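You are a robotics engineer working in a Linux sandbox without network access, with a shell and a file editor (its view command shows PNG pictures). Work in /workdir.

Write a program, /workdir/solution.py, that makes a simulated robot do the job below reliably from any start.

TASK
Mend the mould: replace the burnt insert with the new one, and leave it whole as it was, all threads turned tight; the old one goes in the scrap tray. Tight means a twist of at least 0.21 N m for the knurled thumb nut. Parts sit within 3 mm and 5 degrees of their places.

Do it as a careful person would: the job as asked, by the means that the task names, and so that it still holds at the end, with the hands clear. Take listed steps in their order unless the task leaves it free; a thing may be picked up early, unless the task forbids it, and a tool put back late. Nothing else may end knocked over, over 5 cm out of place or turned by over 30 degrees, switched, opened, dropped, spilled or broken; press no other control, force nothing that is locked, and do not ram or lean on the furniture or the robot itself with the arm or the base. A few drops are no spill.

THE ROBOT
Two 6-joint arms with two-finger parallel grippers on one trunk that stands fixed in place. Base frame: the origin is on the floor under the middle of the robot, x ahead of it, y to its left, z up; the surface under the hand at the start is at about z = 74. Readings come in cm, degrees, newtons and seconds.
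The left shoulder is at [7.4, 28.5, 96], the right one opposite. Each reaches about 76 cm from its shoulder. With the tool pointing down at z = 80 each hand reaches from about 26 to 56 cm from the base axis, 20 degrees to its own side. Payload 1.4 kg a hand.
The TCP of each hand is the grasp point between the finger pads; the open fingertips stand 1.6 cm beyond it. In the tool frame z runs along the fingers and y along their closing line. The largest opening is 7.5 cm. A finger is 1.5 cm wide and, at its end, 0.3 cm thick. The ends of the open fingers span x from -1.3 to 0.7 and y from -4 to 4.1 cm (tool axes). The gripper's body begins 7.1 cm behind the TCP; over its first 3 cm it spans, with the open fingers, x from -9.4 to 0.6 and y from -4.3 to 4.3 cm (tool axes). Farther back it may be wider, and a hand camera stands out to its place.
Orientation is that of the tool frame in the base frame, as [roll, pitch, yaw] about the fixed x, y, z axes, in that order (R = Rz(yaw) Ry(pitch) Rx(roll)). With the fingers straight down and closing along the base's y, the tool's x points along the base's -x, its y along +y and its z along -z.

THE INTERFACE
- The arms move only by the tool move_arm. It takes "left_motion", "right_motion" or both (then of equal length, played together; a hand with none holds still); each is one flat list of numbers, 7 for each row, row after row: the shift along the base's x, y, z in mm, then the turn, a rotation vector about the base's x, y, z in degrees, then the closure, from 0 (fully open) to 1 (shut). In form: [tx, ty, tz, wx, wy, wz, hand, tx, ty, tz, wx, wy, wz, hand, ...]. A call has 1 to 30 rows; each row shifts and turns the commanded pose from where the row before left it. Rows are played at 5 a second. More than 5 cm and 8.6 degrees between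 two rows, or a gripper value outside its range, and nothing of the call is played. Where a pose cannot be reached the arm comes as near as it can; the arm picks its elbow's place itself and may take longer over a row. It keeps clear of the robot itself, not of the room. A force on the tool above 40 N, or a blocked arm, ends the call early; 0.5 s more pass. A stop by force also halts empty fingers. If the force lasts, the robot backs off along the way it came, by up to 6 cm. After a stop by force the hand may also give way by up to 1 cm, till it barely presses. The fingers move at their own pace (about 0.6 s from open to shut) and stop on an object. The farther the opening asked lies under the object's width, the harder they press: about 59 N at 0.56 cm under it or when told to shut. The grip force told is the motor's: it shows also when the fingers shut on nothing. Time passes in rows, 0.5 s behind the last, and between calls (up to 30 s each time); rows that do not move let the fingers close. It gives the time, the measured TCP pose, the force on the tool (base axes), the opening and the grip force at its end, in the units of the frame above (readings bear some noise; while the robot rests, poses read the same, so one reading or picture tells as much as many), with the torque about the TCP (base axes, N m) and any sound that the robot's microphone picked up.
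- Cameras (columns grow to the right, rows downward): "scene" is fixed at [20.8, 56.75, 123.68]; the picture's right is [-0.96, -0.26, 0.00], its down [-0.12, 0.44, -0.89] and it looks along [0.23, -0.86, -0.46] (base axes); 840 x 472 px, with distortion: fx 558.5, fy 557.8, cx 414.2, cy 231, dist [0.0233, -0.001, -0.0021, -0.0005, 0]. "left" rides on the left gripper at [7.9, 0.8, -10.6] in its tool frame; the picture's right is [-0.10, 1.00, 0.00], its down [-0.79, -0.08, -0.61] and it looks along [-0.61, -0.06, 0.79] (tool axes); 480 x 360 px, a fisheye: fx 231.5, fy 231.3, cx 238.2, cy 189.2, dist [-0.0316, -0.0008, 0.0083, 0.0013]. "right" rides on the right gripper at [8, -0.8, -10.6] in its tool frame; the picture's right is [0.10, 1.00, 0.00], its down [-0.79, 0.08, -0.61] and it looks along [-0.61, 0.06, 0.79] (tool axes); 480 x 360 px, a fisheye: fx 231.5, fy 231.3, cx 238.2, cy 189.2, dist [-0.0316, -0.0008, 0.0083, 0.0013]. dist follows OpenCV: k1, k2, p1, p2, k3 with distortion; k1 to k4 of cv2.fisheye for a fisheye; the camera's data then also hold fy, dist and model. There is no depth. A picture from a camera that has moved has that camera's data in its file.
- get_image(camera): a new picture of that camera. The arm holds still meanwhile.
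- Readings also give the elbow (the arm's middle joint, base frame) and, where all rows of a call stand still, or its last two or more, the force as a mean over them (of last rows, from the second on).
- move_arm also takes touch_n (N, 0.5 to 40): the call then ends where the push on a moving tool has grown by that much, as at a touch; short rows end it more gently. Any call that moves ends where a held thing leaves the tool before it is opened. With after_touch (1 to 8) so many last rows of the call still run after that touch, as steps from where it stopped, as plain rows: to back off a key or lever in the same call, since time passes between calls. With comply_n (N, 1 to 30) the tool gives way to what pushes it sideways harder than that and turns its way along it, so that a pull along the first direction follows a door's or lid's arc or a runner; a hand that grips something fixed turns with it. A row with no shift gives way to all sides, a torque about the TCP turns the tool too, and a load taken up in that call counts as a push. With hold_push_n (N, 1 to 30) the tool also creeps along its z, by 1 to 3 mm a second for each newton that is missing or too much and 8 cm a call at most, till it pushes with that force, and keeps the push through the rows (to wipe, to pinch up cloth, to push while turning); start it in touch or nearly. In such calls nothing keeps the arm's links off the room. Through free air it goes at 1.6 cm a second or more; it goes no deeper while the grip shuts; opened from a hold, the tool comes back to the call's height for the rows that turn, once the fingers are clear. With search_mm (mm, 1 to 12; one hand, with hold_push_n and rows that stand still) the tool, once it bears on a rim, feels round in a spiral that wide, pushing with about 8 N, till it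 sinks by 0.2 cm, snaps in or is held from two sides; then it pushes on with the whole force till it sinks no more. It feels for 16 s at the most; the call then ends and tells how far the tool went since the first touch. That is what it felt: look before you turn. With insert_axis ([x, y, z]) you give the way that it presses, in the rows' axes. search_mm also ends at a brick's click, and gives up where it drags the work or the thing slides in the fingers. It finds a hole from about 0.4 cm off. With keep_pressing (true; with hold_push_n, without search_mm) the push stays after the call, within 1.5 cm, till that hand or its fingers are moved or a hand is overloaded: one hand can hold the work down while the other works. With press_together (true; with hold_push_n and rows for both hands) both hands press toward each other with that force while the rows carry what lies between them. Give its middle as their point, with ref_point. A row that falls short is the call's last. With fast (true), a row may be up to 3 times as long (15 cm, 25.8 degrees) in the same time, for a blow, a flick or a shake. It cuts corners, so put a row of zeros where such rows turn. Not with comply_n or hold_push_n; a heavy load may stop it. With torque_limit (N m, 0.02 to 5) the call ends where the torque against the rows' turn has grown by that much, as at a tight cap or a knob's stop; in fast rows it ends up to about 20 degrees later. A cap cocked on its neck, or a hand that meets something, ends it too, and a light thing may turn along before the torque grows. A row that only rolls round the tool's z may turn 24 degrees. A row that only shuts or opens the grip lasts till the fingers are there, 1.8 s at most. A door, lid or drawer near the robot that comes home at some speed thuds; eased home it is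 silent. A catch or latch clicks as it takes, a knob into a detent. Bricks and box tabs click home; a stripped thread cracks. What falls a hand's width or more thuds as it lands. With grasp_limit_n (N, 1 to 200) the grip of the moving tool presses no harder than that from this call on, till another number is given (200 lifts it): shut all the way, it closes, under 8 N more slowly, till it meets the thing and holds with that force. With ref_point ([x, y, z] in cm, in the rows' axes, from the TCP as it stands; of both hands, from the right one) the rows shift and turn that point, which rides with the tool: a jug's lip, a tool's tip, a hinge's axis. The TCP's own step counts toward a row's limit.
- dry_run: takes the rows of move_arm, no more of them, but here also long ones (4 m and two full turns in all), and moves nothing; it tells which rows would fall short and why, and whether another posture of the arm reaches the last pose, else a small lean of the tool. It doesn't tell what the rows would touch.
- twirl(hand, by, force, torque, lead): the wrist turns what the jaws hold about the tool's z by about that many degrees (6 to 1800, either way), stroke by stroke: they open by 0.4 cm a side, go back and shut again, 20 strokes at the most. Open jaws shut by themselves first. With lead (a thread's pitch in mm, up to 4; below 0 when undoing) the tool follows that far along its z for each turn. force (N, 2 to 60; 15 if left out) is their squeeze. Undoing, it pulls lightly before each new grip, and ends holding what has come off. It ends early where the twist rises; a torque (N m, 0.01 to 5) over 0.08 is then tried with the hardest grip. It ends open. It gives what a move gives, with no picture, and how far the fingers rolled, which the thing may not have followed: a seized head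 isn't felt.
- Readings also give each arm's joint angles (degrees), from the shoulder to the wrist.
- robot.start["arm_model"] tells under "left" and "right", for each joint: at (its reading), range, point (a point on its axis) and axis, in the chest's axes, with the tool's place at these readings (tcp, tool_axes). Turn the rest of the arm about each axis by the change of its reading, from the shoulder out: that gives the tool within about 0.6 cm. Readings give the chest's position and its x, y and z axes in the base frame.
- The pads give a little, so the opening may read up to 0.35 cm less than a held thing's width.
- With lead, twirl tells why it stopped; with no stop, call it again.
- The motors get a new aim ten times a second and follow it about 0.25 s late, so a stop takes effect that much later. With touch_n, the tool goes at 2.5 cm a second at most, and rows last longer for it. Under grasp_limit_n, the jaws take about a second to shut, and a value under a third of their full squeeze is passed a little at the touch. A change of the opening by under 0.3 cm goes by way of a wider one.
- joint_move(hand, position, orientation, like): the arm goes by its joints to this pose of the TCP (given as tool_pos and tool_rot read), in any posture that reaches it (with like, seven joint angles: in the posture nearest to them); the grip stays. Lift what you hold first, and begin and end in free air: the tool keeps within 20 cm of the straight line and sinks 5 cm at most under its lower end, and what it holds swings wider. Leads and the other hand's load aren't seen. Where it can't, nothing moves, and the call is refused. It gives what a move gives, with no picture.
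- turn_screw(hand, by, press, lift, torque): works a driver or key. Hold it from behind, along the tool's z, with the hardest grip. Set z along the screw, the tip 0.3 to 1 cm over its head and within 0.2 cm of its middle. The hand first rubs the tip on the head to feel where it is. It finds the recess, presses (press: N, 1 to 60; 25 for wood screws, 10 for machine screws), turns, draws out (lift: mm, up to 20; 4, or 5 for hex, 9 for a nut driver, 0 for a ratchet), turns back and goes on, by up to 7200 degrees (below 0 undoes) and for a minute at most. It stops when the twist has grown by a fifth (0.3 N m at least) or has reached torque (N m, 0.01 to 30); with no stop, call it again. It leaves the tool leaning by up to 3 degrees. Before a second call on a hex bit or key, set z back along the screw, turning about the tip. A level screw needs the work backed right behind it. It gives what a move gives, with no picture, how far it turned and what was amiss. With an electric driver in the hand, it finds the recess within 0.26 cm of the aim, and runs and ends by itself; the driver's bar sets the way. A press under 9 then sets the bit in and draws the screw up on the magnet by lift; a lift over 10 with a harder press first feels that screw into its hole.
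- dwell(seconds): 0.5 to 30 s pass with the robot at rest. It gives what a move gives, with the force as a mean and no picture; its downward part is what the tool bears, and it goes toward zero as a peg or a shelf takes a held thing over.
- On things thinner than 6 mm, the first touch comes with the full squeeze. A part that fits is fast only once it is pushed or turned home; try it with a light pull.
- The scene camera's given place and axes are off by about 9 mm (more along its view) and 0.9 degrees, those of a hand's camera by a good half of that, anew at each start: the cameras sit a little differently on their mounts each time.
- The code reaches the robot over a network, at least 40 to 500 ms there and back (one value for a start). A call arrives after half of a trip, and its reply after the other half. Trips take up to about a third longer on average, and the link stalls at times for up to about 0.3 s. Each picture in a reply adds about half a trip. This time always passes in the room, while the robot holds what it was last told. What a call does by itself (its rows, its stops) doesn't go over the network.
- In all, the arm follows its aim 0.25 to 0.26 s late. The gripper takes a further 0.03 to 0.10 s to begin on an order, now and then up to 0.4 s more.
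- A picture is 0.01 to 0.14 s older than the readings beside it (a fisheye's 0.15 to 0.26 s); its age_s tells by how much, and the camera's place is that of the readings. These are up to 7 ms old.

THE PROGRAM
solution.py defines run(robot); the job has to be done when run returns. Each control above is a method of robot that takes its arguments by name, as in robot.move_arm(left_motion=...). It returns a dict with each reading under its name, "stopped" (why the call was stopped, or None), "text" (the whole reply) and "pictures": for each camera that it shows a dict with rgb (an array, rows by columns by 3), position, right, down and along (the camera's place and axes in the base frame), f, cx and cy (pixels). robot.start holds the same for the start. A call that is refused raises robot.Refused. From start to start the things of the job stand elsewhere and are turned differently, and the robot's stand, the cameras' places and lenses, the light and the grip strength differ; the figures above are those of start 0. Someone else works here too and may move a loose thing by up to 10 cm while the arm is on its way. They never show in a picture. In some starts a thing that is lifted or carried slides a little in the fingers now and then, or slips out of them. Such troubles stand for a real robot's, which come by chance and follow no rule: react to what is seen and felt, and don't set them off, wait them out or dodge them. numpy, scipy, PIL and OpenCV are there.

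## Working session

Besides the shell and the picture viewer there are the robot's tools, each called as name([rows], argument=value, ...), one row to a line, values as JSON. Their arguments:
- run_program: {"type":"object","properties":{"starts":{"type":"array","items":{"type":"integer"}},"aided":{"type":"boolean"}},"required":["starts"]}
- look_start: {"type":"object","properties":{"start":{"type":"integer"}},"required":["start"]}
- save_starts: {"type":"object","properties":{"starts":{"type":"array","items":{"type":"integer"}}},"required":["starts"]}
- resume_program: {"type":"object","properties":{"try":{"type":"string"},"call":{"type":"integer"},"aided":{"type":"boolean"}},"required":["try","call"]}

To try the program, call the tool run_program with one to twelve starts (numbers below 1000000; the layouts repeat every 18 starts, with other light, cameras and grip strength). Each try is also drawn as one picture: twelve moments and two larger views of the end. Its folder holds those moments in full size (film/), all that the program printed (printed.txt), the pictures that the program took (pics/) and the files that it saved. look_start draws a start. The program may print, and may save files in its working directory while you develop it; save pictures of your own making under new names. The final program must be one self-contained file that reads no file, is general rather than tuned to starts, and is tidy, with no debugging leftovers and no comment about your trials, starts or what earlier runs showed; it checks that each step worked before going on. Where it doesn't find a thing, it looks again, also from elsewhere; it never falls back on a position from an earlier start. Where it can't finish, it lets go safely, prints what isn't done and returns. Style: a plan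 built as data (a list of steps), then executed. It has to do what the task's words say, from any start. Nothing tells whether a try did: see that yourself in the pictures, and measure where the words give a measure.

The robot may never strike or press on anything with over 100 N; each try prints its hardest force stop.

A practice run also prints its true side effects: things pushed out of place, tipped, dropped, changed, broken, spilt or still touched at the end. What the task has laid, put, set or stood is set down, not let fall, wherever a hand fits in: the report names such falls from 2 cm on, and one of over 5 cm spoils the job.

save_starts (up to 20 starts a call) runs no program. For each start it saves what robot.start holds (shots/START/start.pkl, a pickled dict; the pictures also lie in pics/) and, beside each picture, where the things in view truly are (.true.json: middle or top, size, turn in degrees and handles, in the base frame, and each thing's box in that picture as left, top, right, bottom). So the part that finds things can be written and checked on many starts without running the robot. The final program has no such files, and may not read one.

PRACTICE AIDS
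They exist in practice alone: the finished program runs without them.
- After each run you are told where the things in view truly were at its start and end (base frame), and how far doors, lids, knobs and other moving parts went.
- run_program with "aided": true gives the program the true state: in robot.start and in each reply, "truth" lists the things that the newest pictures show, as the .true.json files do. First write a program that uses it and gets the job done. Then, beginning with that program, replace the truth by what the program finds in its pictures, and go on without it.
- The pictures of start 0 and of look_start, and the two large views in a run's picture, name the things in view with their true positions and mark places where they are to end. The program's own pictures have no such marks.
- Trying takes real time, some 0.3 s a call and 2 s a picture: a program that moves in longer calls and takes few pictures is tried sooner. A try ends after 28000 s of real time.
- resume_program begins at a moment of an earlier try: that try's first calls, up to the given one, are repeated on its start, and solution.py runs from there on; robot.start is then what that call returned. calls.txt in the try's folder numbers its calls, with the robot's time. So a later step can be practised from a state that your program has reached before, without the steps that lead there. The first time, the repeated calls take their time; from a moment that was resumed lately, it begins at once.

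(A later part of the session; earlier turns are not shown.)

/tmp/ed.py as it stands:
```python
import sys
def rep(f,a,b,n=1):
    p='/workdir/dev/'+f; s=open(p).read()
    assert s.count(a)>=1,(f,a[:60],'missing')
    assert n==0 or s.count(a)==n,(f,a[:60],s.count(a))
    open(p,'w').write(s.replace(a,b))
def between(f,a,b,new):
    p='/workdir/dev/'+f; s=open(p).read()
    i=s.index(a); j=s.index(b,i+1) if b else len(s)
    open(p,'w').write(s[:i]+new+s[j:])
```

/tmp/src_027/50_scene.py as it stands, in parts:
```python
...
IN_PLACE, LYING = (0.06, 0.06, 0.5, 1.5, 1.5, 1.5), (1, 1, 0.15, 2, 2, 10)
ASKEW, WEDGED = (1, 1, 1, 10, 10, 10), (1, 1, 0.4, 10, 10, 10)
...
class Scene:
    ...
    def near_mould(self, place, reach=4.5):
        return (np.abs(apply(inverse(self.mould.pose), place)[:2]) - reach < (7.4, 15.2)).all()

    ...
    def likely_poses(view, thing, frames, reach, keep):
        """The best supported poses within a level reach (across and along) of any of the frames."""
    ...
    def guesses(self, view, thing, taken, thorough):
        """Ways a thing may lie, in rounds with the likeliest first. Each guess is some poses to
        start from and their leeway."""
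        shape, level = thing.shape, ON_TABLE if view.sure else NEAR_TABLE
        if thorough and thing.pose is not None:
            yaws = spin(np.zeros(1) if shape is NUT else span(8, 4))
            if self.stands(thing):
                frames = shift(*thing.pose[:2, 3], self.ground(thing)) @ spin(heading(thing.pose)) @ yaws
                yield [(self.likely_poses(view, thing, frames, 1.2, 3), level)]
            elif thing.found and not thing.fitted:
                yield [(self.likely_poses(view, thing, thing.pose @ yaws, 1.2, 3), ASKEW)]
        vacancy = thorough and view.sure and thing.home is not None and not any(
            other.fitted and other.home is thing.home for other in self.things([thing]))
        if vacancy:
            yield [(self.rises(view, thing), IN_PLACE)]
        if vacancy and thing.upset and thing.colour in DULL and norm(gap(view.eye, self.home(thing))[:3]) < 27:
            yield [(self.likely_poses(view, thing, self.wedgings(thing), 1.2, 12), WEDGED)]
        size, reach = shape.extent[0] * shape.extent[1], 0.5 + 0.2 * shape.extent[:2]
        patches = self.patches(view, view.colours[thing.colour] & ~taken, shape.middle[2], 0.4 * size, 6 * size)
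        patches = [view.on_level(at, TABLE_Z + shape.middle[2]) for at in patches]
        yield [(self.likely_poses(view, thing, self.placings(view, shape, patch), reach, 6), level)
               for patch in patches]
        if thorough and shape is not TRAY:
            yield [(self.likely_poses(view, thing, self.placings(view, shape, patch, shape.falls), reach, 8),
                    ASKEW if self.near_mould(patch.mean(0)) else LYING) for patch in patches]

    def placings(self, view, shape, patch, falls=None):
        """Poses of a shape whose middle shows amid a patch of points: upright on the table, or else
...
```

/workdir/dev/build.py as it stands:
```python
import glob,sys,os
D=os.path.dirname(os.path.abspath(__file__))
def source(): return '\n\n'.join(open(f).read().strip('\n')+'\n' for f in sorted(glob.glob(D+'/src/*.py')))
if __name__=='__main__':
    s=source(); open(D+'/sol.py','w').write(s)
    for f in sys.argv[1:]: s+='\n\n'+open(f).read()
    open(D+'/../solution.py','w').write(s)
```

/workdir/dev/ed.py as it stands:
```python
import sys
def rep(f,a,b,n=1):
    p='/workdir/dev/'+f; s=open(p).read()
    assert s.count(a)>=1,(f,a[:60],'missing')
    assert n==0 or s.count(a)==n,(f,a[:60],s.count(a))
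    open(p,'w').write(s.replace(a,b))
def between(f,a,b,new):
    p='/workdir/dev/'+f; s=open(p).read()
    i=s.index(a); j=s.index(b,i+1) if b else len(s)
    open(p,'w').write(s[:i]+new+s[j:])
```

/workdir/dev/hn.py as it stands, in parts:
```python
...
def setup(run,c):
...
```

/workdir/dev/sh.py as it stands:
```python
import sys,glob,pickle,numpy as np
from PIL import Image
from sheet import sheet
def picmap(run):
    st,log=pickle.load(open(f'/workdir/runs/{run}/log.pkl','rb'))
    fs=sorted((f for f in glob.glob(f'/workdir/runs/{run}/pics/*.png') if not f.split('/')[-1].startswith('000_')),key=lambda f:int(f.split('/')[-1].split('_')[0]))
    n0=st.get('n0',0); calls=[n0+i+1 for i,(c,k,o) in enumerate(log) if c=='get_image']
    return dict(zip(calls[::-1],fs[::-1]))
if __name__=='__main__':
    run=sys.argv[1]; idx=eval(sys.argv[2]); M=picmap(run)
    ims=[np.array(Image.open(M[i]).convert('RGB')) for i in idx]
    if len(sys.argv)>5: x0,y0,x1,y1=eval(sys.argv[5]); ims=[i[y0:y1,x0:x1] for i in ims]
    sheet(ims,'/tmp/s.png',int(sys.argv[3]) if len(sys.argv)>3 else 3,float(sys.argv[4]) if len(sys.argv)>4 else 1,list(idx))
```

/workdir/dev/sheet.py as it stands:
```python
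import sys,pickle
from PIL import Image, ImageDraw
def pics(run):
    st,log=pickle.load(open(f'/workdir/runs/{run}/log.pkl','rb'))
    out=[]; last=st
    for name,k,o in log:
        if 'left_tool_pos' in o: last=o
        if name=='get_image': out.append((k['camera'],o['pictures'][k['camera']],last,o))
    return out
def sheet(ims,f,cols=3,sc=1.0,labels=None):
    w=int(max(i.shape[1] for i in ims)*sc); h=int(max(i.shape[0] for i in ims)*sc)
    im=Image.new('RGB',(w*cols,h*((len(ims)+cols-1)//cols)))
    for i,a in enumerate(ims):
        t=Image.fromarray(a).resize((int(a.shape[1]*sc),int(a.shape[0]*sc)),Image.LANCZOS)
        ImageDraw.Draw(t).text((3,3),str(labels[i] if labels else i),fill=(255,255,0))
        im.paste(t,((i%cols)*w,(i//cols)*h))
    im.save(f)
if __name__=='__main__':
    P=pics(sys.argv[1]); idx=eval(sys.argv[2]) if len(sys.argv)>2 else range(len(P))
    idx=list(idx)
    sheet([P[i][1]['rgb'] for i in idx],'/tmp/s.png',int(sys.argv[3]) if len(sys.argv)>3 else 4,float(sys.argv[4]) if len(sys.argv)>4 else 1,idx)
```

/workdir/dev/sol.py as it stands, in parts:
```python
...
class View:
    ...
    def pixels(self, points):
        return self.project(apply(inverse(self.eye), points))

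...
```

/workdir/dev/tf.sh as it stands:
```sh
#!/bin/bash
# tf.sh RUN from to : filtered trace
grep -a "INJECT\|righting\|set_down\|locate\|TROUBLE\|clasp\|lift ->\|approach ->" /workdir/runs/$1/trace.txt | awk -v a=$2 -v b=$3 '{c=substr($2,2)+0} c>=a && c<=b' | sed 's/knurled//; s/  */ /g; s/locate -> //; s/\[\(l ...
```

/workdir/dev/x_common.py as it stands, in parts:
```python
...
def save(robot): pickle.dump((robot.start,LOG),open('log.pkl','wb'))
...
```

View /tmp/s.png

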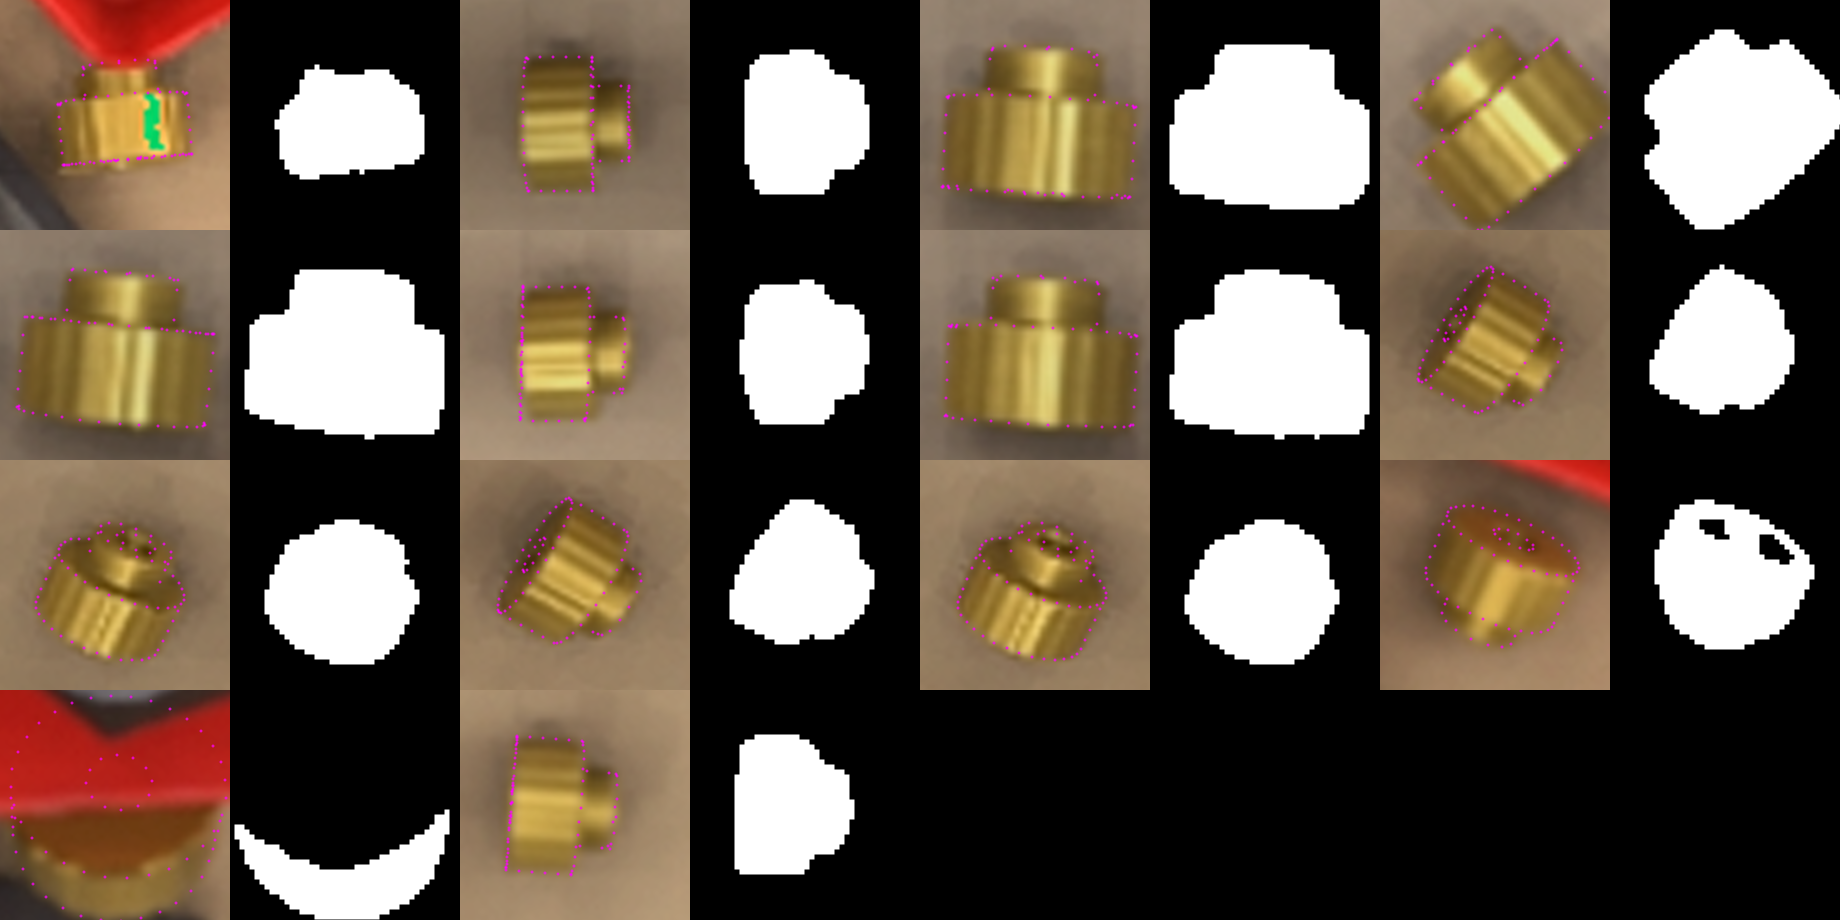

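```bash
cd /workdir/dev && cat > /tmp/e.py <<'E'
from ed import *
rep('src/50_scene.py','''            yield [(self.likely_poses(view, thing, self.placings(view, shape, patch, shape.falls), reach, 8),
                    ASKEW if self.near_mould(patch.mean(0)) else LYING) for patch in patches]
''','''            keep = 100 if thing.upset else 12
            yield [(self.likely_poses(view, thing, self.placings(view, shape, patch, shape.falls), reach, keep),
                    ASKEW if self.near_mould(patch.mean(0)) else LYING) for patch in patches]
''')
E
PYTHONPATH=.:$PYTHONPATH python3 /tmp/e.py; (timeout 570 python3 t10.py nut 30 0 > /tmp/a.txt 2>&1 & timeout 570 python3 t10.py nut 30 1 > /tmp/b.txt 2>&1; wait); tail -qn1 /tmp/a.txt /tmp/b.txt; cat /tmp/a.txt /tmp/b.txt | cut -c1-170 | head -40
```

```text
{'good': 81, 'good sum': np.float64(69.88000000000002), 'wrong': 2, 'wrong sum': np.float64(1.5699999999999998), 'none': 5, 'none sum': 0.0} 2.6s each
{'good': 73, 'good sum': np.float64(62.58999999999999), 'wrong': 2, 'wrong sum': np.float64(1.45), 'none': 14, 'none sum': 0.0} 2.6s each
022_start307 416 wrong 180 41 0.83 d24 [-0.52  0.27  0.32] [('P', 0.0), ('T', 0.81), ('A', 0.88)]
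026_start340 328 none 48 20 0.00 d25  [('P', 0.0), ('T', 0.69), ('A', 0.84)]
028_start362 332 wrong 90 50 0.74 d23 [-0.34 -0.03 -0.26] [('P', 0.0), ('T', 0.62), ('L', 0.79)]
028_start362 375 none 90 20 0.00 d16  [('P', 0.0), ('T', 0.0), ('A', 0.48)]
028_start362 382 none 90 20 0.00 d16  [('P', 0.0), ('T', 0.0), ('T', 0.0), ('A', 0.59), ('L', 0.38)]
028_start369 187 none 180 20 0.00 d14  [('P', 0.0)]
028_start369 193 none 180 20 0.00 d15  [('P', 0.0)]
{'good': 81, 'good sum': np.float64(69.88000000000002), 'wrong': 2, 'wrong sum': np.float64(1.5699999999999998), 'none': 5, 'none sum': 0.0} 2.6s each
026_start340 298 wrong 48 0 0.73 d24 [ 0.14 -0.06 -0.25] [('P', 0.0), ('T', 0.75), ('A', 0.87)]
026_start340 302 none 48 20 0.00 d26  [('P', 0.07), ('T', 0.71), ('A', 0.86)]
026_start340 306 none 48 20 0.00 d25  [('P', 0.0), ('T', 0.0), ('A', 0.88)]
026_start340 310 none 48 20 0.00 d26  [('P', 0.0), ('T', 0.68), ('A', 0.85)]
026_start340 314 none 48 20 0.00 d25  [('P', 0.0), ('T', 0.64), ('A', 0.94)]
026_start340 318 none 48 20 0.00 d25  [('P', 0.0), ('T', 0.65), ('A', 0.95)]
026_start340 322 none 48 20 0.00 d25  [('P', 0.06), ('T', 0.0), ('A', 0.84)]
028_start362 341 none 90 20 0.00 d16  [('P', 0.0), ('T', 0.0), ('A', 0.5)]
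028_start362 347 none 90 20 0.00 d15  [('P', 0.0), ('T', 0.0), ('A', 0.5)]
028_start362 354 none 90 20 0.00 d16  [('P', 0.0), ('T', 0.0), ('T', 0.0), ('A', 0.64), ('L', 0.35)]
028_start362 360 none 90 20 0.00 d15  [('P', 0.0), ('T', 0.0), ('A', 0.52)]
028_start362 366 none 90 20 0.00 d16  [('P', 0.0), ('T', 0.0), ('A', 0.51)]
028_start362 390 none 90 20 0.00 d15  [('P', 0.0), ('T', 0.0), ('A', 0.51)]
028_start362 396 none 90 20 0.00 d16  [('P', 0.0), ('T', 0.0), ('T', 0.0), ('A', 0.53), ('L', 0.39)]
028_start369 189 none 180 20 0.00 d14  [('P', 0.0)]
028_start369 375 wrong 90 0 0.72 d17 [ 0.01 -0.05 -0.46] [('P', 0.0), ('T', 0.74), ('L', 0.74)]
{'good': 73, 'good sum': np.float64(62.58999999999999), 'wrong': 2, 'wrong sum': np.float64(1.45), 'none': 14, 'none sum': 0.0} 2.6s each
```

```bash
cd /workdir/dev && ./tf.sh 028_start367 200 480 170 | grep -v "False 0.00 <>" | awk 'NR<=14 || /True|TROUBLE|clasp|right/' | head -44; python3 sh.py 028_start367 "[206,208,210,212]" 4 1.0
```

```text
c200 lift -> True  [44.2, -1.8, 81.6] yaw -90.0 tilt 1 est-true [ 0.06 0.03 -0.11] lean 0.7]
c201 INJECT burnt insert [44.3 -1.16 79.4 ] yaw -2 tilt 1
c203 TROUBLE the burnt insert slipped out of the fingers
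c208 burnt insert False 0.00 < W0.70>  [44.8, -2.7, 79.4] yaw -100.0 tilt 53 est-true [-0.19 0.73 3.34] lean 0.8]
c210 burnt insert False 0.00 < W0.75 T0.23 T0.19 L0.31 L0.23>  [44.8, -2.7, 79.4] yaw -100.0 tilt 53 est-true [-0.19 0.73 3.34] lean 0.8]
c212 burnt insert False 0.00 < W0.80 T0.13 T0.17 L0.14 L0.17>  [44.8, -2.7, 79.4] yaw -100.0 tilt 53 est-true [-0.19 0.73 3.34] lean 0.8]
c218 burnt insert False 0.00 < T0.65 T0.28 T0.15 L0.78 L0.41 L0.19>  [44.8, -2.7, 79.4] yaw -100.0 tilt 53 est-true [-0.19 0.73 3.34] lean 0.8]
c220 burnt insert False 0.00 < T0.60 T0.27 T0.21 L0.71 L0.17 L0.18>  [44.8, -2.7, 79.4] yaw -100.0 tilt 53 est-true [-0.19 0.73 3.34] lean 0.8]
c222 burnt insert False 0.00 < T0.78 T0.32 L0.81 L0.32>  [44.8, -2.7, 79.4] yaw -100.0 tilt 53 est-true [-0.19 0.73 3.34] lean 0.8]
c224 burnt insert False 0.00 < P0.68 T0.17 L0.21>  [44.8, -2.7, 79.4] yaw -100.0 tilt 53 est-true [-0.19 0.73 3.34] lean 0.8]
c226 burnt insert False 0.00 < P0.71 T0.15 L0.16>  [44.8, -2.7, 79.4] yaw -100.0 tilt 53 est-true [-0.19 0.73 3.34] lean 0.8]
c229 burnt insert False 0.00 < T0.24 T0.28 L0.27 L0.32>  [44.8, -2.7, 79.4] yaw -100.0 tilt 53 est-true [-0.19 0.73 3.34] lean 0.8]
c231 burnt insert False 0.00 < T0.62 T0.15 L0.69 L0.17>  [44.8, -2.7, 79.4] yaw -100.0 tilt 53 est-true [-0.19 0.73 3.34] lean 0.8]
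c233 burnt insert False 0.00 < T0.26 T0.14 T0.24 T0.16 L0.65 L0.26 L0.16 L0.22 L0.15>  [44.8, -2.7, 79.4] yaw -100.0 tilt 53 est-true [-0.19 0.73 3.34] lean 0.8]
c237 TROUBLE the burnt insert is nowhere to be seen
c241 burnt insert True 0.71 < W0.82 T0.31 T0.18 L0.38 L0.21>  [44.8, -2.7, 79.4] yaw -100.0 tilt 53 est-true [-1.12 0.17 -0.47] lean 119.5]
c250 burnt insert True 0.77 < A0.81 P0.63 T0.65 T0.26 T0.16 L0.76 L0.17 L0.19>  [44.8, -2.7, 79.4] yaw -100.0 tilt 53 est-true [-2.8 -0.63 0.64] lean 113.8]
c252 burnt insert True 0.77 < W0.87 T0.12 T0.64 T0.22 L0.12 L0.76>  [44.8, -2.7, 79.4] yaw -100.0 tilt 53 est-true [-0.13 -0.09 -0.04] lean 94.7]
c258 burnt insert True 0.83 < A0.86 T0.77 T0.32 L0.75 L0.34>  [44.8, -2.7, 79.4] yaw -100.0 tilt 53 est-true [-0.85 -0.92 0.84] lean 92.3]
c260 burnt insert True 0.78 < W0.89 T0.74 L0.80>  [44.8, -2.7, 79.4] yaw -100.0 tilt 53 est-true [-0.41 0.43 -0.48] lean 137.0]
c262 burnt insert True 0.83 < A0.86 W0.89 T0.14 T0.28 T0.23 L0.16 L0.26 L0.33>  [44.8, -2.7, 79.4] yaw -100.0 tilt 53 est-true [-0.27 0.08 -0. ] lean 139.2]
c262 righting -> burnt insert right cost 21.0 from [44.69 -2.89 80.58] yaw 81 tilt 11 to [ 42. -30.75 76.83] yaw -90 tilt 42 lean 139>108
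c265 burnt insert True 0.80 < A0.83 W0.85 T0.70 L0.84>  [44.8, -2.7, 79.4] yaw -100.0 tilt 53 est-true [-0.47 0.02 -0.42] lean 143.8]
c267 burnt insert True 0.73 < A0.71 W0.84 L0.30>  [44.8, -2.7, 79.4] yaw -100.0 tilt 53 est-true [ 0.25 -0.46 0.59] lean 94.2]
c267 TROUBLE the burnt insert lies otherwise than it was seen before
c271 burnt insert True 0.77 < W0.87 T0.64 L0.75 L0.30>  [44.8, -2.7, 79.4] yaw -100.0 tilt 53 est-true [-0.38 0.44 -0.5 ] lean 137.6]
c273 burnt insert True 0.79 < A0.82 W0.88 T0.14 T0.25 L0.16 L0.27>  [44.8, -2.7, 79.4] yaw -100.0 tilt 53 est-true [-0.33 0.09 0.01] lean 139.6]
c273 righting -> burnt insert left cost 24.5 from [44.78 -1.88 80.3 ] yaw -98 tilt 44 to [48. 39.56 76.46] yaw -90 tilt -6 lean 140>90
c277 TROUBLE the burnt insert is not where it was
c283 burnt insert True 0.73 < W0.84 T0.26 T0.24 L0.39 L0.29>  [44.8, -2.7, 79.4] yaw -100.0 tilt 53 est-true [-0.94 0.09 -0.78] lean 119.8]
c292 burnt insert True 0.82 < A0.85 T0.52 T0.25 T0.16 L0.72 L0.18 L0.18>  [44.8, -2.7, 79.4] yaw -100.0 tilt 53 est-true [-2.63 -0.58 0.31] lean 114.0]
c294 burnt insert True 0.76 < W0.86 T0.11 T0.67 L0.14 L0.72 L0.28>  [44.8, -2.7, 79.4] yaw -100.0 tilt 53 est-true [-0.13 -0.11 0. ] lean 94.5]
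c296 burnt insert True 0.76 < A0.79 W0.82 T0.18 T0.25 L0.20 L0.25>  [44.8, -2.7, 79.4] yaw -100.0 tilt 53 est-true [ 0.05 0. -0.16] lean 94.7]
c300 burnt insert True 0.85 < A0.88 T0.21 T0.67 T0.17 L0.15 L0.73 L0.15>  [44.8, -2.7, 79.4] yaw -100.0 tilt 53 est-true [-0.03 -0.02 -0.07] lean 92.1]
c300 righting -> burnt insert right cost 20.3 from [44.69 -2.22 80.14] yaw -28 tilt 10 to [ 42.05 -31.72 77.66] yaw -108 tilt 10 lean 92>92
c303 TROUBLE the burnt insert is not where it was
c307 burnt insert True 0.76 < W0.87 T0.71 L0.78 L0.27>  [44.8, -2.7, 79.4] yaw -100.0 tilt 53 est-true [-0.3 0.48 -0.58] lean 139.3]
c309 burnt insert True 0.82 < A0.85 W0.85 T0.14 T0.20 T0.28 L0.16 L0.27>  [44.8, -2.7, 79.4] yaw -100.0 tilt 53 est-true [-0.38 0.06 0.11] lean 139.9]
c309 righting -> burnt insert right cost 24.8 from [44.67 -2.81 80.72] yaw 84 tilt 4 to [ 42. -30.81 76.89] yaw -90 tilt 36 lean 140>108
c312 burnt insert True 0.78 < A0.81 W0.77 T0.22 L0.33>  [44.8, -2.7, 79.4] yaw -100.0 tilt 53 est-true [-0.15 0.15 -0.09] lean 139.3]
c315 burnt insert True 0.78 < A0.81 W0.82 T0.24>  [44.8, -2.7, 79.4] yaw -100.0 tilt 53 est-true [-0.24 0.29 -0.23] lean 137.4]
c319 burnt insert True 0.82 < A0.85 W0.82 T0.26 L0.17>  [44.8, -2.7, 79.4] yaw -100.0 tilt 53 est-true [-0.38 0.79 -0.77] lean 137.6]
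c323 TROUBLE the burnt insert is not where it was
c354 TROUBLE the burnt insert is nowhere to be seenTraceback (most recent call last):
  File "/workdir/dev/sh.py", line 11, in <module>
    ims=[np.array(Image.open(M[i]).convert('RGB')) for i in idx]
                             ~^^^
KeyError: 206
```

```bash
cd /workdir/dev && python3 - <<'E'
from hn import *
run='028_start367'; ims=[]
for c in (208,210,212,241,252,262,267,300):
    sc,v,arm,T=setup(run,c); x=[t for t in T if t['name']=='burnt insert'][0]
    u,w=v.pixels(x['at']); im=cv2.resize(np.clip(v.rgb*1.5,0,255).astype(np.uint8),None,fx=4,fy=4,interpolation=cv2.INTER_CUBIC)
    ims.append(cv2.getRectSubPix(im,(440,440),(float(u*4),float(w*4))))
print(x)
Image.fromarray(np.vstack([np.hstack(ims[i:i+4]) for i in range(0,len(ims),4)])).save('/tmp/s.png')
E
```

```text
{'name': 'burnt insert', 'centre': [44.8, -2.7, 79.4], 'size': [3.2, 4.6, 4.0], 'yaw': -100.0, 'tilt': 53, 'foot_top_z': [76.1, 82.6], 'at': array([44.98, -2.34, 79.4 ])}
```

View /tmp/s.png

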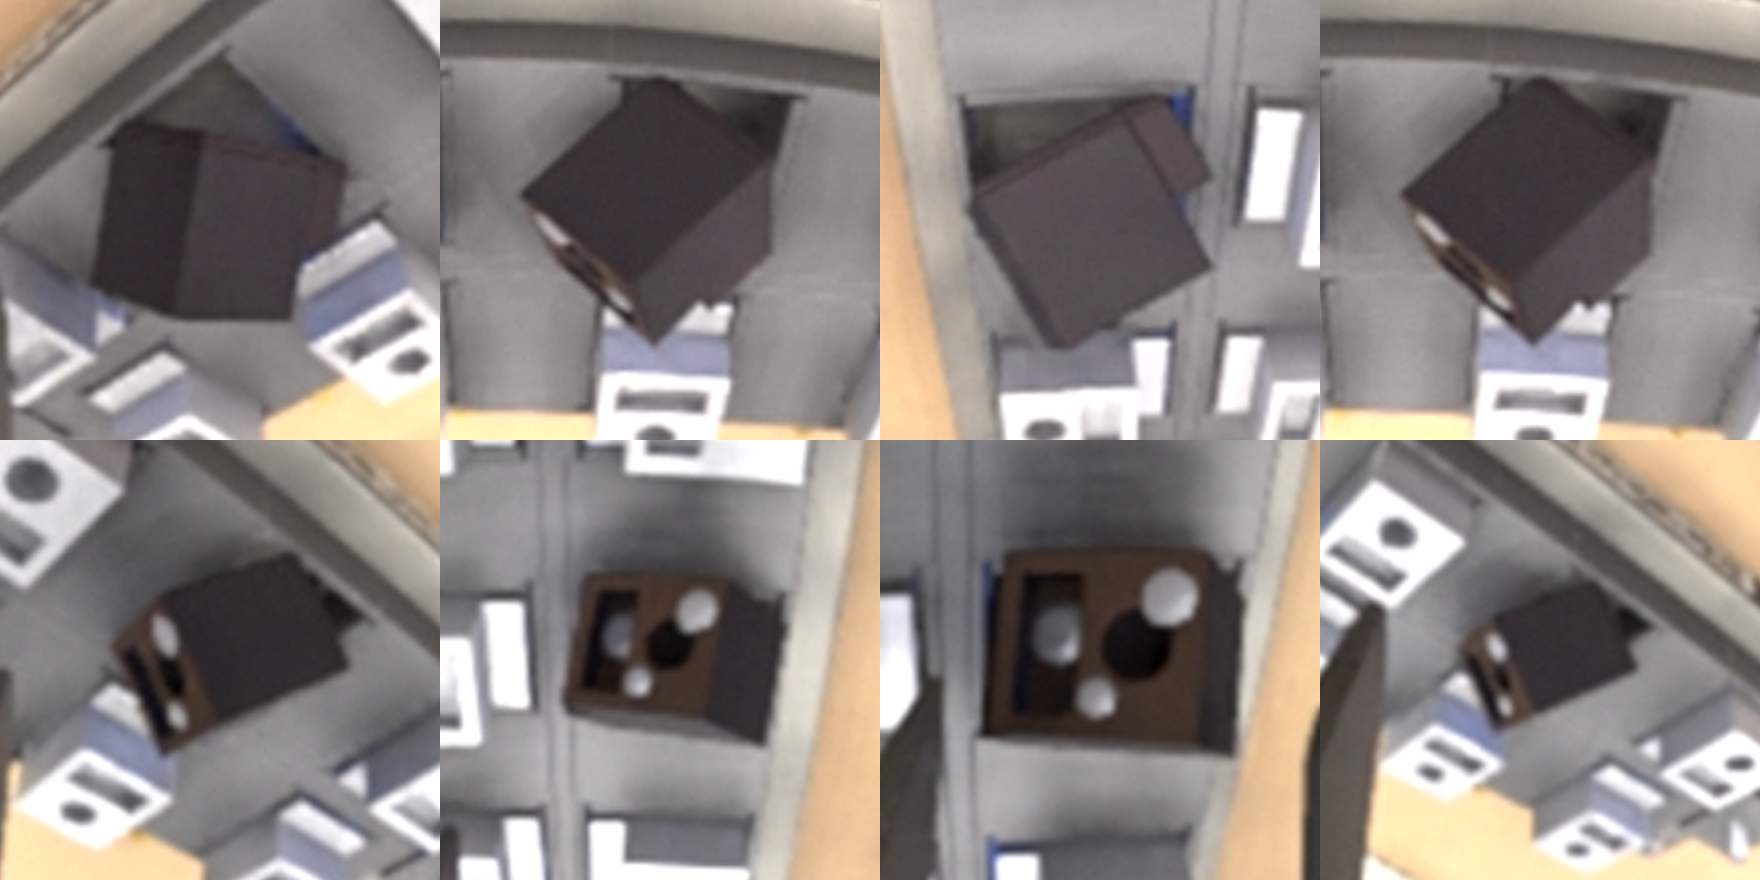

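```bash
cd /workdir/dev; wc -l src/*.py; cat src/10_geometry.py src/20_vision.py
```

```text
   113 src/10_geometry.py
   243 src/20_vision.py
   243 src/30_shapes.py
   319 src/40_arm.py
   392 src/50_scene.py
   486 src/60_moves.py
   262 src/70_job.py
  2058 total
"""Mend the strap mould: change its burnt insert for the spare and close it up again.

The cameras on the hands find the parts by their colours and outlines. The mould, which is fixed,
serves as the reference that corrects the arms' readings. Units are cm, degrees and N m.
"""
import itertools
from collections import namedtuple

import cv2
import numpy as np
from scipy.spatial.transform import Rotation

# ---------------------------------------------------------------- geometry
# A pose is a 4 x 4 matrix, a step is a shift and a rotation vector. Most helpers take stacks.

RAD = np.pi / 180


def rot(vector):
    vector = np.asarray(vector, float)
    return Rotation.from_rotvec(vector.reshape(-1, 3), degrees=True).as_matrix().reshape(vector.shape + (3,))


def rotvec(matrix):
    return Rotation.from_matrix(matrix.reshape(-1, 3, 3)).as_rotvec(degrees=True).reshape(matrix.shape[:-1])


def flipped(matrix):
    return np.swapaxes(matrix, -1, -2)


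def pose(place=(0, 0, 0), axes=np.eye(3)):
    place = np.asarray(place, float)
    result = np.zeros(np.broadcast_shapes(place.shape[:-1], axes.shape[:-2]) + (4, 4))
    result[..., :3, :3], result[..., :3, 3], result[..., 3, 3] = axes, place, 1
    return result


def shift(x=0.0, y=0.0, z=0.0):
    return pose(np.stack(np.broadcast_arrays(x, y, z), -1))


def turn(axis, degrees):
    return pose(axes=rot(np.multiply.outer(degrees, np.eye(3)[axis])))


def spin(degrees):
    return turn(2, degrees)


def inverse(frame):
    axes = flipped(frame[..., :3, :3])
    return pose(-(axes @ frame[..., :3, 3:])[..., 0], axes)


def apply(frame, points):
    moved_points = np.atleast_2d(points) @ flipped(frame[..., :3, :3]) + frame[..., None, :3, 3]
    return moved_points if np.ndim(points) > 1 else moved_points[..., 0, :]


def nudged(frame, step):
    """The frame shifted by step[:3] and turned about its own origin by step[3:], in outer axes."""
    step = np.asarray(step, float)
    return pose(frame[..., :3, 3] + step[..., :3], rot(step[..., 3:]) @ frame[..., :3, :3])


def gap(frame, goal):
    """The step that takes frame to goal."""
    return np.concatenate([goal[..., :3, 3] - frame[..., :3, 3],
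                           rotvec(goal[..., :3, :3] @ flipped(frame[..., :3, :3]))], -1)


def heading(frame):
    """The direction of a frame, by its y axis."""
    return np.degrees(np.arctan2(-frame[..., 0, 1], frame[..., 1, 1]))


def lean(frame):
    return np.degrees(np.arccos(np.clip(frame[..., 2, 2], -1, 1)))


def direction(points):
    """The direction in which points stretch farthest, from 0 to 180 degrees."""
    x, y = np.linalg.eigh(np.cov(points[:, :2].T))[1][:, 1]
    return np.degrees(np.arctan2(y, x)) % 180


def wrap(degrees):
    return (degrees + 180) % 360 - 180


def norm(vector):
    return np.linalg.norm(vector, axis=-1)


def grid(*axes):
    return np.array(list(itertools.product(*axes)), float)


def span(half, step):
    count = int(round(half / step))
    return np.arange(-count, count + 1) * step


def combined(first, second):
    """Every pose of the first stack times every pose of the second."""
    return (np.reshape(first, (-1, 1, 4, 4)) @ np.reshape(second, (1, -1, 4, 4))).reshape(-1, 4, 4)


def hand_down(yaw=0.0, tilt=0.0):
    """Tool pose with the fingers down, the camera behind them as seen along yaw, and the
    wrist leaning towards the camera by tilt."""
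    return spin(yaw) @ turn(1, -np.asarray(tilt, float)) @ np.diag([-1.0, 1.0, -1.0, 1.0])
# ---------------------------------------------------------------- pictures and edge fitting


def line(start, end, count, margin=0.1):
    """Edge samples, one row each: a point and the edge's direction."""
    start, end = np.array(start, float), np.array(end, float)
    share = np.linspace(margin, 1 - margin, count)[:, None] if count > 1 else 0.5
    points = np.atleast_2d(start + (end - start) * share)
    return np.c_[points, np.tile((end - start) / norm(end - start), (count, 1))]


def circle(centre, radius, count):
    angle = np.arange(count) * 2 * np.pi / count
    cos, sin, zero = np.cos(angle), np.sin(angle), np.zeros(count)
    return np.c_[np.c_[cos, sin, zero] * radius + centre, -sin, cos, zero]


def rectangle(x0, x1, y0, y1, z, along_x, along_y):
    corners = [(x0, y0, z), (x1, y0, z), (x1, y1, z), (x0, y1, z)]
    counts = (along_x, along_y) * 2
    return np.vstack([line(corners[i], corners[(i + 1) % 4], counts[i]) for i in range(4)])


def moved(frame, edges):
    return np.concatenate([apply(frame, edges[:, :3]), edges[:, 3:6] @ flipped(frame[..., :3, :3])], -1)


def behind(points, eye, boxes):
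    """Which points are hidden from the eye by boxes (x0, x1, y0, y1, z0, z1)."""
    boxes = np.array(boxes, float)
    way = eye - points
    way = np.where(np.abs(way) < 1e-9, 1e-9, way)[:, None]
    low = (boxes[None, :, 0::2] + 0.03 - points[:, None]) / way
    high = (boxes[None, :, 1::2] - 0.03 - points[:, None]) / way
    enter, leave = np.minimum(low, high).max(2), np.maximum(low, high).min(2)
    return ((enter < leave) & (leave > 0) & (enter < 1)).any(1)


def widened(mask, margin):
    """A mask grown by margin pixels, or shrunk if that is below 0."""
    disc = cv2.getStructuringElement(cv2.MORPH_ELLIPSE, (2 * abs(margin) + 1,) * 2)
    return (cv2.dilate if margin > 0 else cv2.erode)(mask.astype(np.uint8), disc) > 0


def tones(rgb):
    """How warm, how cold and how light each pixel is."""
    red, green, blue = np.moveaxis(np.log(cv2.GaussianBlur(rgb, (0, 0), 0.8) + 4), -1, 0)
    return np.dstack([red - green, blue - green, green])


def colour_masks(rgb, table_tone):
    """Which pixels show which material, judged against the tone of the table top in that camera."""
    warm, cold, light = np.moveaxis(tones(rgb) - table_tone, -1, 0)
    table = (np.abs(warm) < 0.07) & (np.abs(cold) < 0.08) & (light > -0.8)
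    light -= np.median(light[table]) if table.sum() > 2000 else 0
    masks = {"table": table, "red": warm > 0.55, "blue": (cold > 0.45) & (warm < -0.25),
             "brass": (cold < -0.12) & (warm < 0.3)}
    plain = ~np.any(list(masks.values()), 0)
    return {**masks, "steel": plain & (light > -1.0) & (cold > 0.05), "soot": plain & (light < -0.45)}


class View:
    """One picture with its lens, its place in the world and the pixels that show the room."""

    def __init__(self, picture):
        self.rgb = np.asarray(picture["rgb"]).astype(np.float32)
        u, _, vt = np.linalg.svd(np.c_[picture["right"], picture["down"], picture["along"]])
        self.eye = pose(picture["position"], u @ vt)
        self.focal = np.array([picture["f"], picture.get("fy", picture["f"])], float)
        self.centre = np.array([picture["cx"], picture["cy"]], float)
        self.lens = np.r_[picture.get("dist", []), np.zeros(5)][:5]
        self.fisheye = picture.get("model") == "fisheye"
        height, width = self.rgb.shape[:2]
        self.free = np.zeros((height, width), bool)
        self.free[3:-3, 3:-3] = True
        if self.fisheye:
            rows, columns = np.mgrid[:height, :width]
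            radius = np.hypot(columns - self.centre[0], rows - self.centre[1])
            self.free &= radius < np.percentile(radius[self.rgb.max(2) > 20], 99.9) - 6
        self.slopes, self.colours = {}, {}
        self.sure = self.hold_seen = False

    def project(self, points):
        """Pixels of points given in the camera's axes."""
        x, y, z = np.moveaxis(points, -1, 0)
        k = self.lens
        if self.fisheye:
            radius = np.hypot(x, y) + 1e-9
            angle = np.arctan2(radius, z)
            a2 = np.minimum(angle * angle, 2.0)
            scale = angle * (1 + a2 * (k[0] + a2 * (k[1] + a2 * (k[2] + a2 * k[3])))) / radius
            flat = x * scale, y * scale
        else:
            x, y = x / np.maximum(z, 1e-3), y / np.maximum(z, 1e-3)
            r2 = np.minimum(x * x + y * y, 2.0)
            scale = 1 + r2 * (k[0] + r2 * (k[1] + r2 * k[4]))
            flat = (x * scale + 2 * k[2] * x * y + k[3] * (r2 + 2 * x * x),
                    y * scale + k[2] * (r2 + 2 * y * y) + 2 * k[3] * x * y)
        return np.stack(flat, -1) * self.focal + self.centre

    def pixels(self, points):
        return self.project(apply(inverse(self.eye), points))

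    def on_level(self, at, z):
        """The points at height z that pixels show."""
        rays = np.c_[(at - self.centre) / self.focal, np.ones(len(at))]
        if self.fisheye:
            angle = norm(rays[:, :2]) + 1e-9
            angle_seen = angle.copy()
            for _ in range(5):
                angle = angle_seen / np.polyval([*self.lens[3::-1], 1], np.minimum(angle ** 2, 2.0))
            rays = np.c_[rays[:, :2] * (np.sin(angle) / angle_seen)[:, None], np.cos(angle)]
        rays = rays @ self.eye[:3, :3].T
        return self.eye[:3, 3] + rays * ((z - self.eye[2, 3]) / np.minimum(rays[:, 2], -0.05))[:, None]

    def trace(self, edges):
        """Pixels and unit normals of edge samples given in the world."""
        at = self.pixels(edges[..., :3])
        along = self.pixels(edges[..., :3] + 0.01 * edges[..., 3:6]) - at
        along /= np.linalg.norm(along, axis=-1, keepdims=True) + 1e-12
        return at, np.stack([along[..., 1], -along[..., 0]], -1)

    def lookup(self, image, at):
        limit = np.array(image.shape[1::-1]) - 1
        whole = np.clip(np.round(at), 0, limit).astype(int)
        return image[whole[..., 1], whole[..., 0]]

    def shows(self, at):
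        return self.lookup(self.free, at)

    def tone_at(self, points):
        at = self.pixels(points)
        return np.median(self.lookup(tones(self.rgb), at)[self.shows(at)], 0)

    def cover(self, pieces, margin=0):
        """The pixels of convex pieces, each given by world points."""
        mask = np.zeros(self.free.shape, np.uint8)
        for piece in pieces:
            cv2.fillConvexPoly(mask, cv2.convexHull(np.round(self.pixels(piece)).clip(-2000, 2000).astype(np.int32)), 1)
        return widened(mask, margin)

    def slope(self, blur):
        if blur not in self.slopes:
            soft = cv2.GaussianBlur(np.sqrt(self.rgb + 16) * 20, (0, 0), blur)
            self.slopes[blur] = [cv2.Sobel(soft, -1, *order) * blur / 8 for order in ((1, 0), (0, 1))]
        return self.slopes[blur]

    def support(self, edges, blur, signed=False):
        """How well whole sets of edge samples (sets x samples x 6) lie on edges of the picture."""
        scores = []
        for part in np.array_split(edges, 1 + edges[..., 0].size // 200000):
            at, normal = self.trace(part)
            dx, dy = (self.lookup(image, at) for image in self.slope(blur))
            across = dx * normal[..., :1] + dy * normal[..., 1:]
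            if signed:
                value = np.tanh(across.mean(-1) / 25)
            else:
                along = dx * normal[..., 1:] - dy * normal[..., :1]
                excess = np.linalg.norm(across, axis=-1) - np.linalg.norm(along, axis=-1)
                value = np.tanh(np.maximum(excess, 0) / 20)
            seen = self.shows(at)
            scores.append((value * seen).sum(-1) / (seen.sum(-1) + 0.15 * seen.shape[-1]))
        return np.concatenate(scores)

    def nearest_edges(self, at, normal, reach, signed=False):
        """Distance along each normal to the picture's edge there, and that edge's strength."""
        steps = np.arange(-reach - 1, reach + 1.01, 0.5)
        along = np.c_[-normal[:, 1], normal[:, 0]]
        profile = 0
        for side in (-1, 0, 1):
            spots = (at[:, None] + steps[None, :, None] * normal[:, None] + side * along[:, None])
            profile = profile + cv2.remap(self.rgb, spots.astype(np.float32), None, cv2.INTER_CUBIC) / 3
        change = profile[:, 2:] - profile[:, :-2]
        change = change.mean(2) * 1.7 if signed else np.linalg.norm(change, axis=2)
        inner = change[:, 1:-1]
        peaks = (inner >= change[:, 2:]) & (inner > change[:, :-2]) & (inner > 0)
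        merit = np.sqrt(np.abs(inner)) * peaks * np.exp(-(steps[2:-2] / reach) ** 2)
        best, rows = merit.argmax(1) + 1, np.arange(len(at))
        before, peak, after = (change[rows, best + k] for k in (-1, 0, 1))
        offset = steps[1:-1][best] + 0.25 * (before - after) / np.minimum(before - 2 * peak + after, -1e-6)
        return offset, peak * (merit.max(1) > 0)


class Fit:
    """A pose found in pictures: share is the part of the visible edge samples that agree with it."""

    def __init__(self, frame, share=0.0, count=0, spread=None):
        self.pose, self.share, self.count = frame, share, count
        self.spread = np.eye(6) * 1e4 if spread is None else spread
        self.merit = count * (2 - 1 / share) if share else -np.inf


def fit_edges(sights, start, prior, sigma, reaches=(4, 3, 2, 1.5), signed=False):
    """Pose of a body that lays its edges on those of the pictures.

    sights lists (view, function of the body's pose that gives the visible edge samples in
    body axes); prior and sigma say where the pose is expected and how surely.
    """
    frame, stiff = start, np.diag(1 / np.array(sigma, float) ** 2)
    for reach in reaches:
        matches, visible = [], 0
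        for view, edges_of in sights:
            edges = edges_of(frame)
            at, normal = view.trace(moved(frame, edges))
            seen = view.shows(at)
            if seen.any():
                offset, strength = view.nearest_edges(at[seen], normal[seen], reach, signed)
                found = strength > 6
                goal = at[seen] + offset[:, None] * normal[seen]
                matches.append((view, edges[seen][found, :3], goal[found], normal[seen][found]))
                visible += seen.sum()
        if sum(len(match[1]) for match in matches) < 8:
            return Fit(start)

        def misses(trial):
            return np.concatenate([((view.pixels(apply(trial, points)) - goal) * normal).sum(1)
                                   for view, points, goal, normal in matches])

        for _ in range(3):
            miss = misses(frame)
            slopes = np.array([(misses(trial) - miss) / 1e-3 for trial in nudged(frame, np.eye(6) * 1e-3)]).T
            weight = 1 / (1 + (miss / (0.3 * reach)) ** 2) / 0.6 ** 2
            information = slopes.T @ (slopes * weight[:, None]) + stiff
            pull = stiff @ gap(frame, prior) - slopes.T @ (miss * weight)
            frame = nudged(frame, np.linalg.solve(information, pull))
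    count = int((np.abs(misses(frame)) < 0.8).sum())
    return Fit(frame, count / visible, count, np.linalg.inv(information))


def best_poses(view, edges, poses, blur, keep, signed=False):
    """The few poses under which the edge samples get most support, unlike one another,
    each with that support."""
    if not len(edges):
        return []
    placed = moved(poses, edges)
    support, chosen = view.support(placed, blur, signed), []
    for index in np.argsort(-support)[:60 * keep]:
        at = view.pixels(placed[index, :, :3])
        if all(norm(at - other).mean() > 2.5 * blur for other, _ in chosen):
            chosen.append((at, index))
        if len(chosen) == keep:
            break
    return [(support[index], poses[index]) for _, index in chosen]
```

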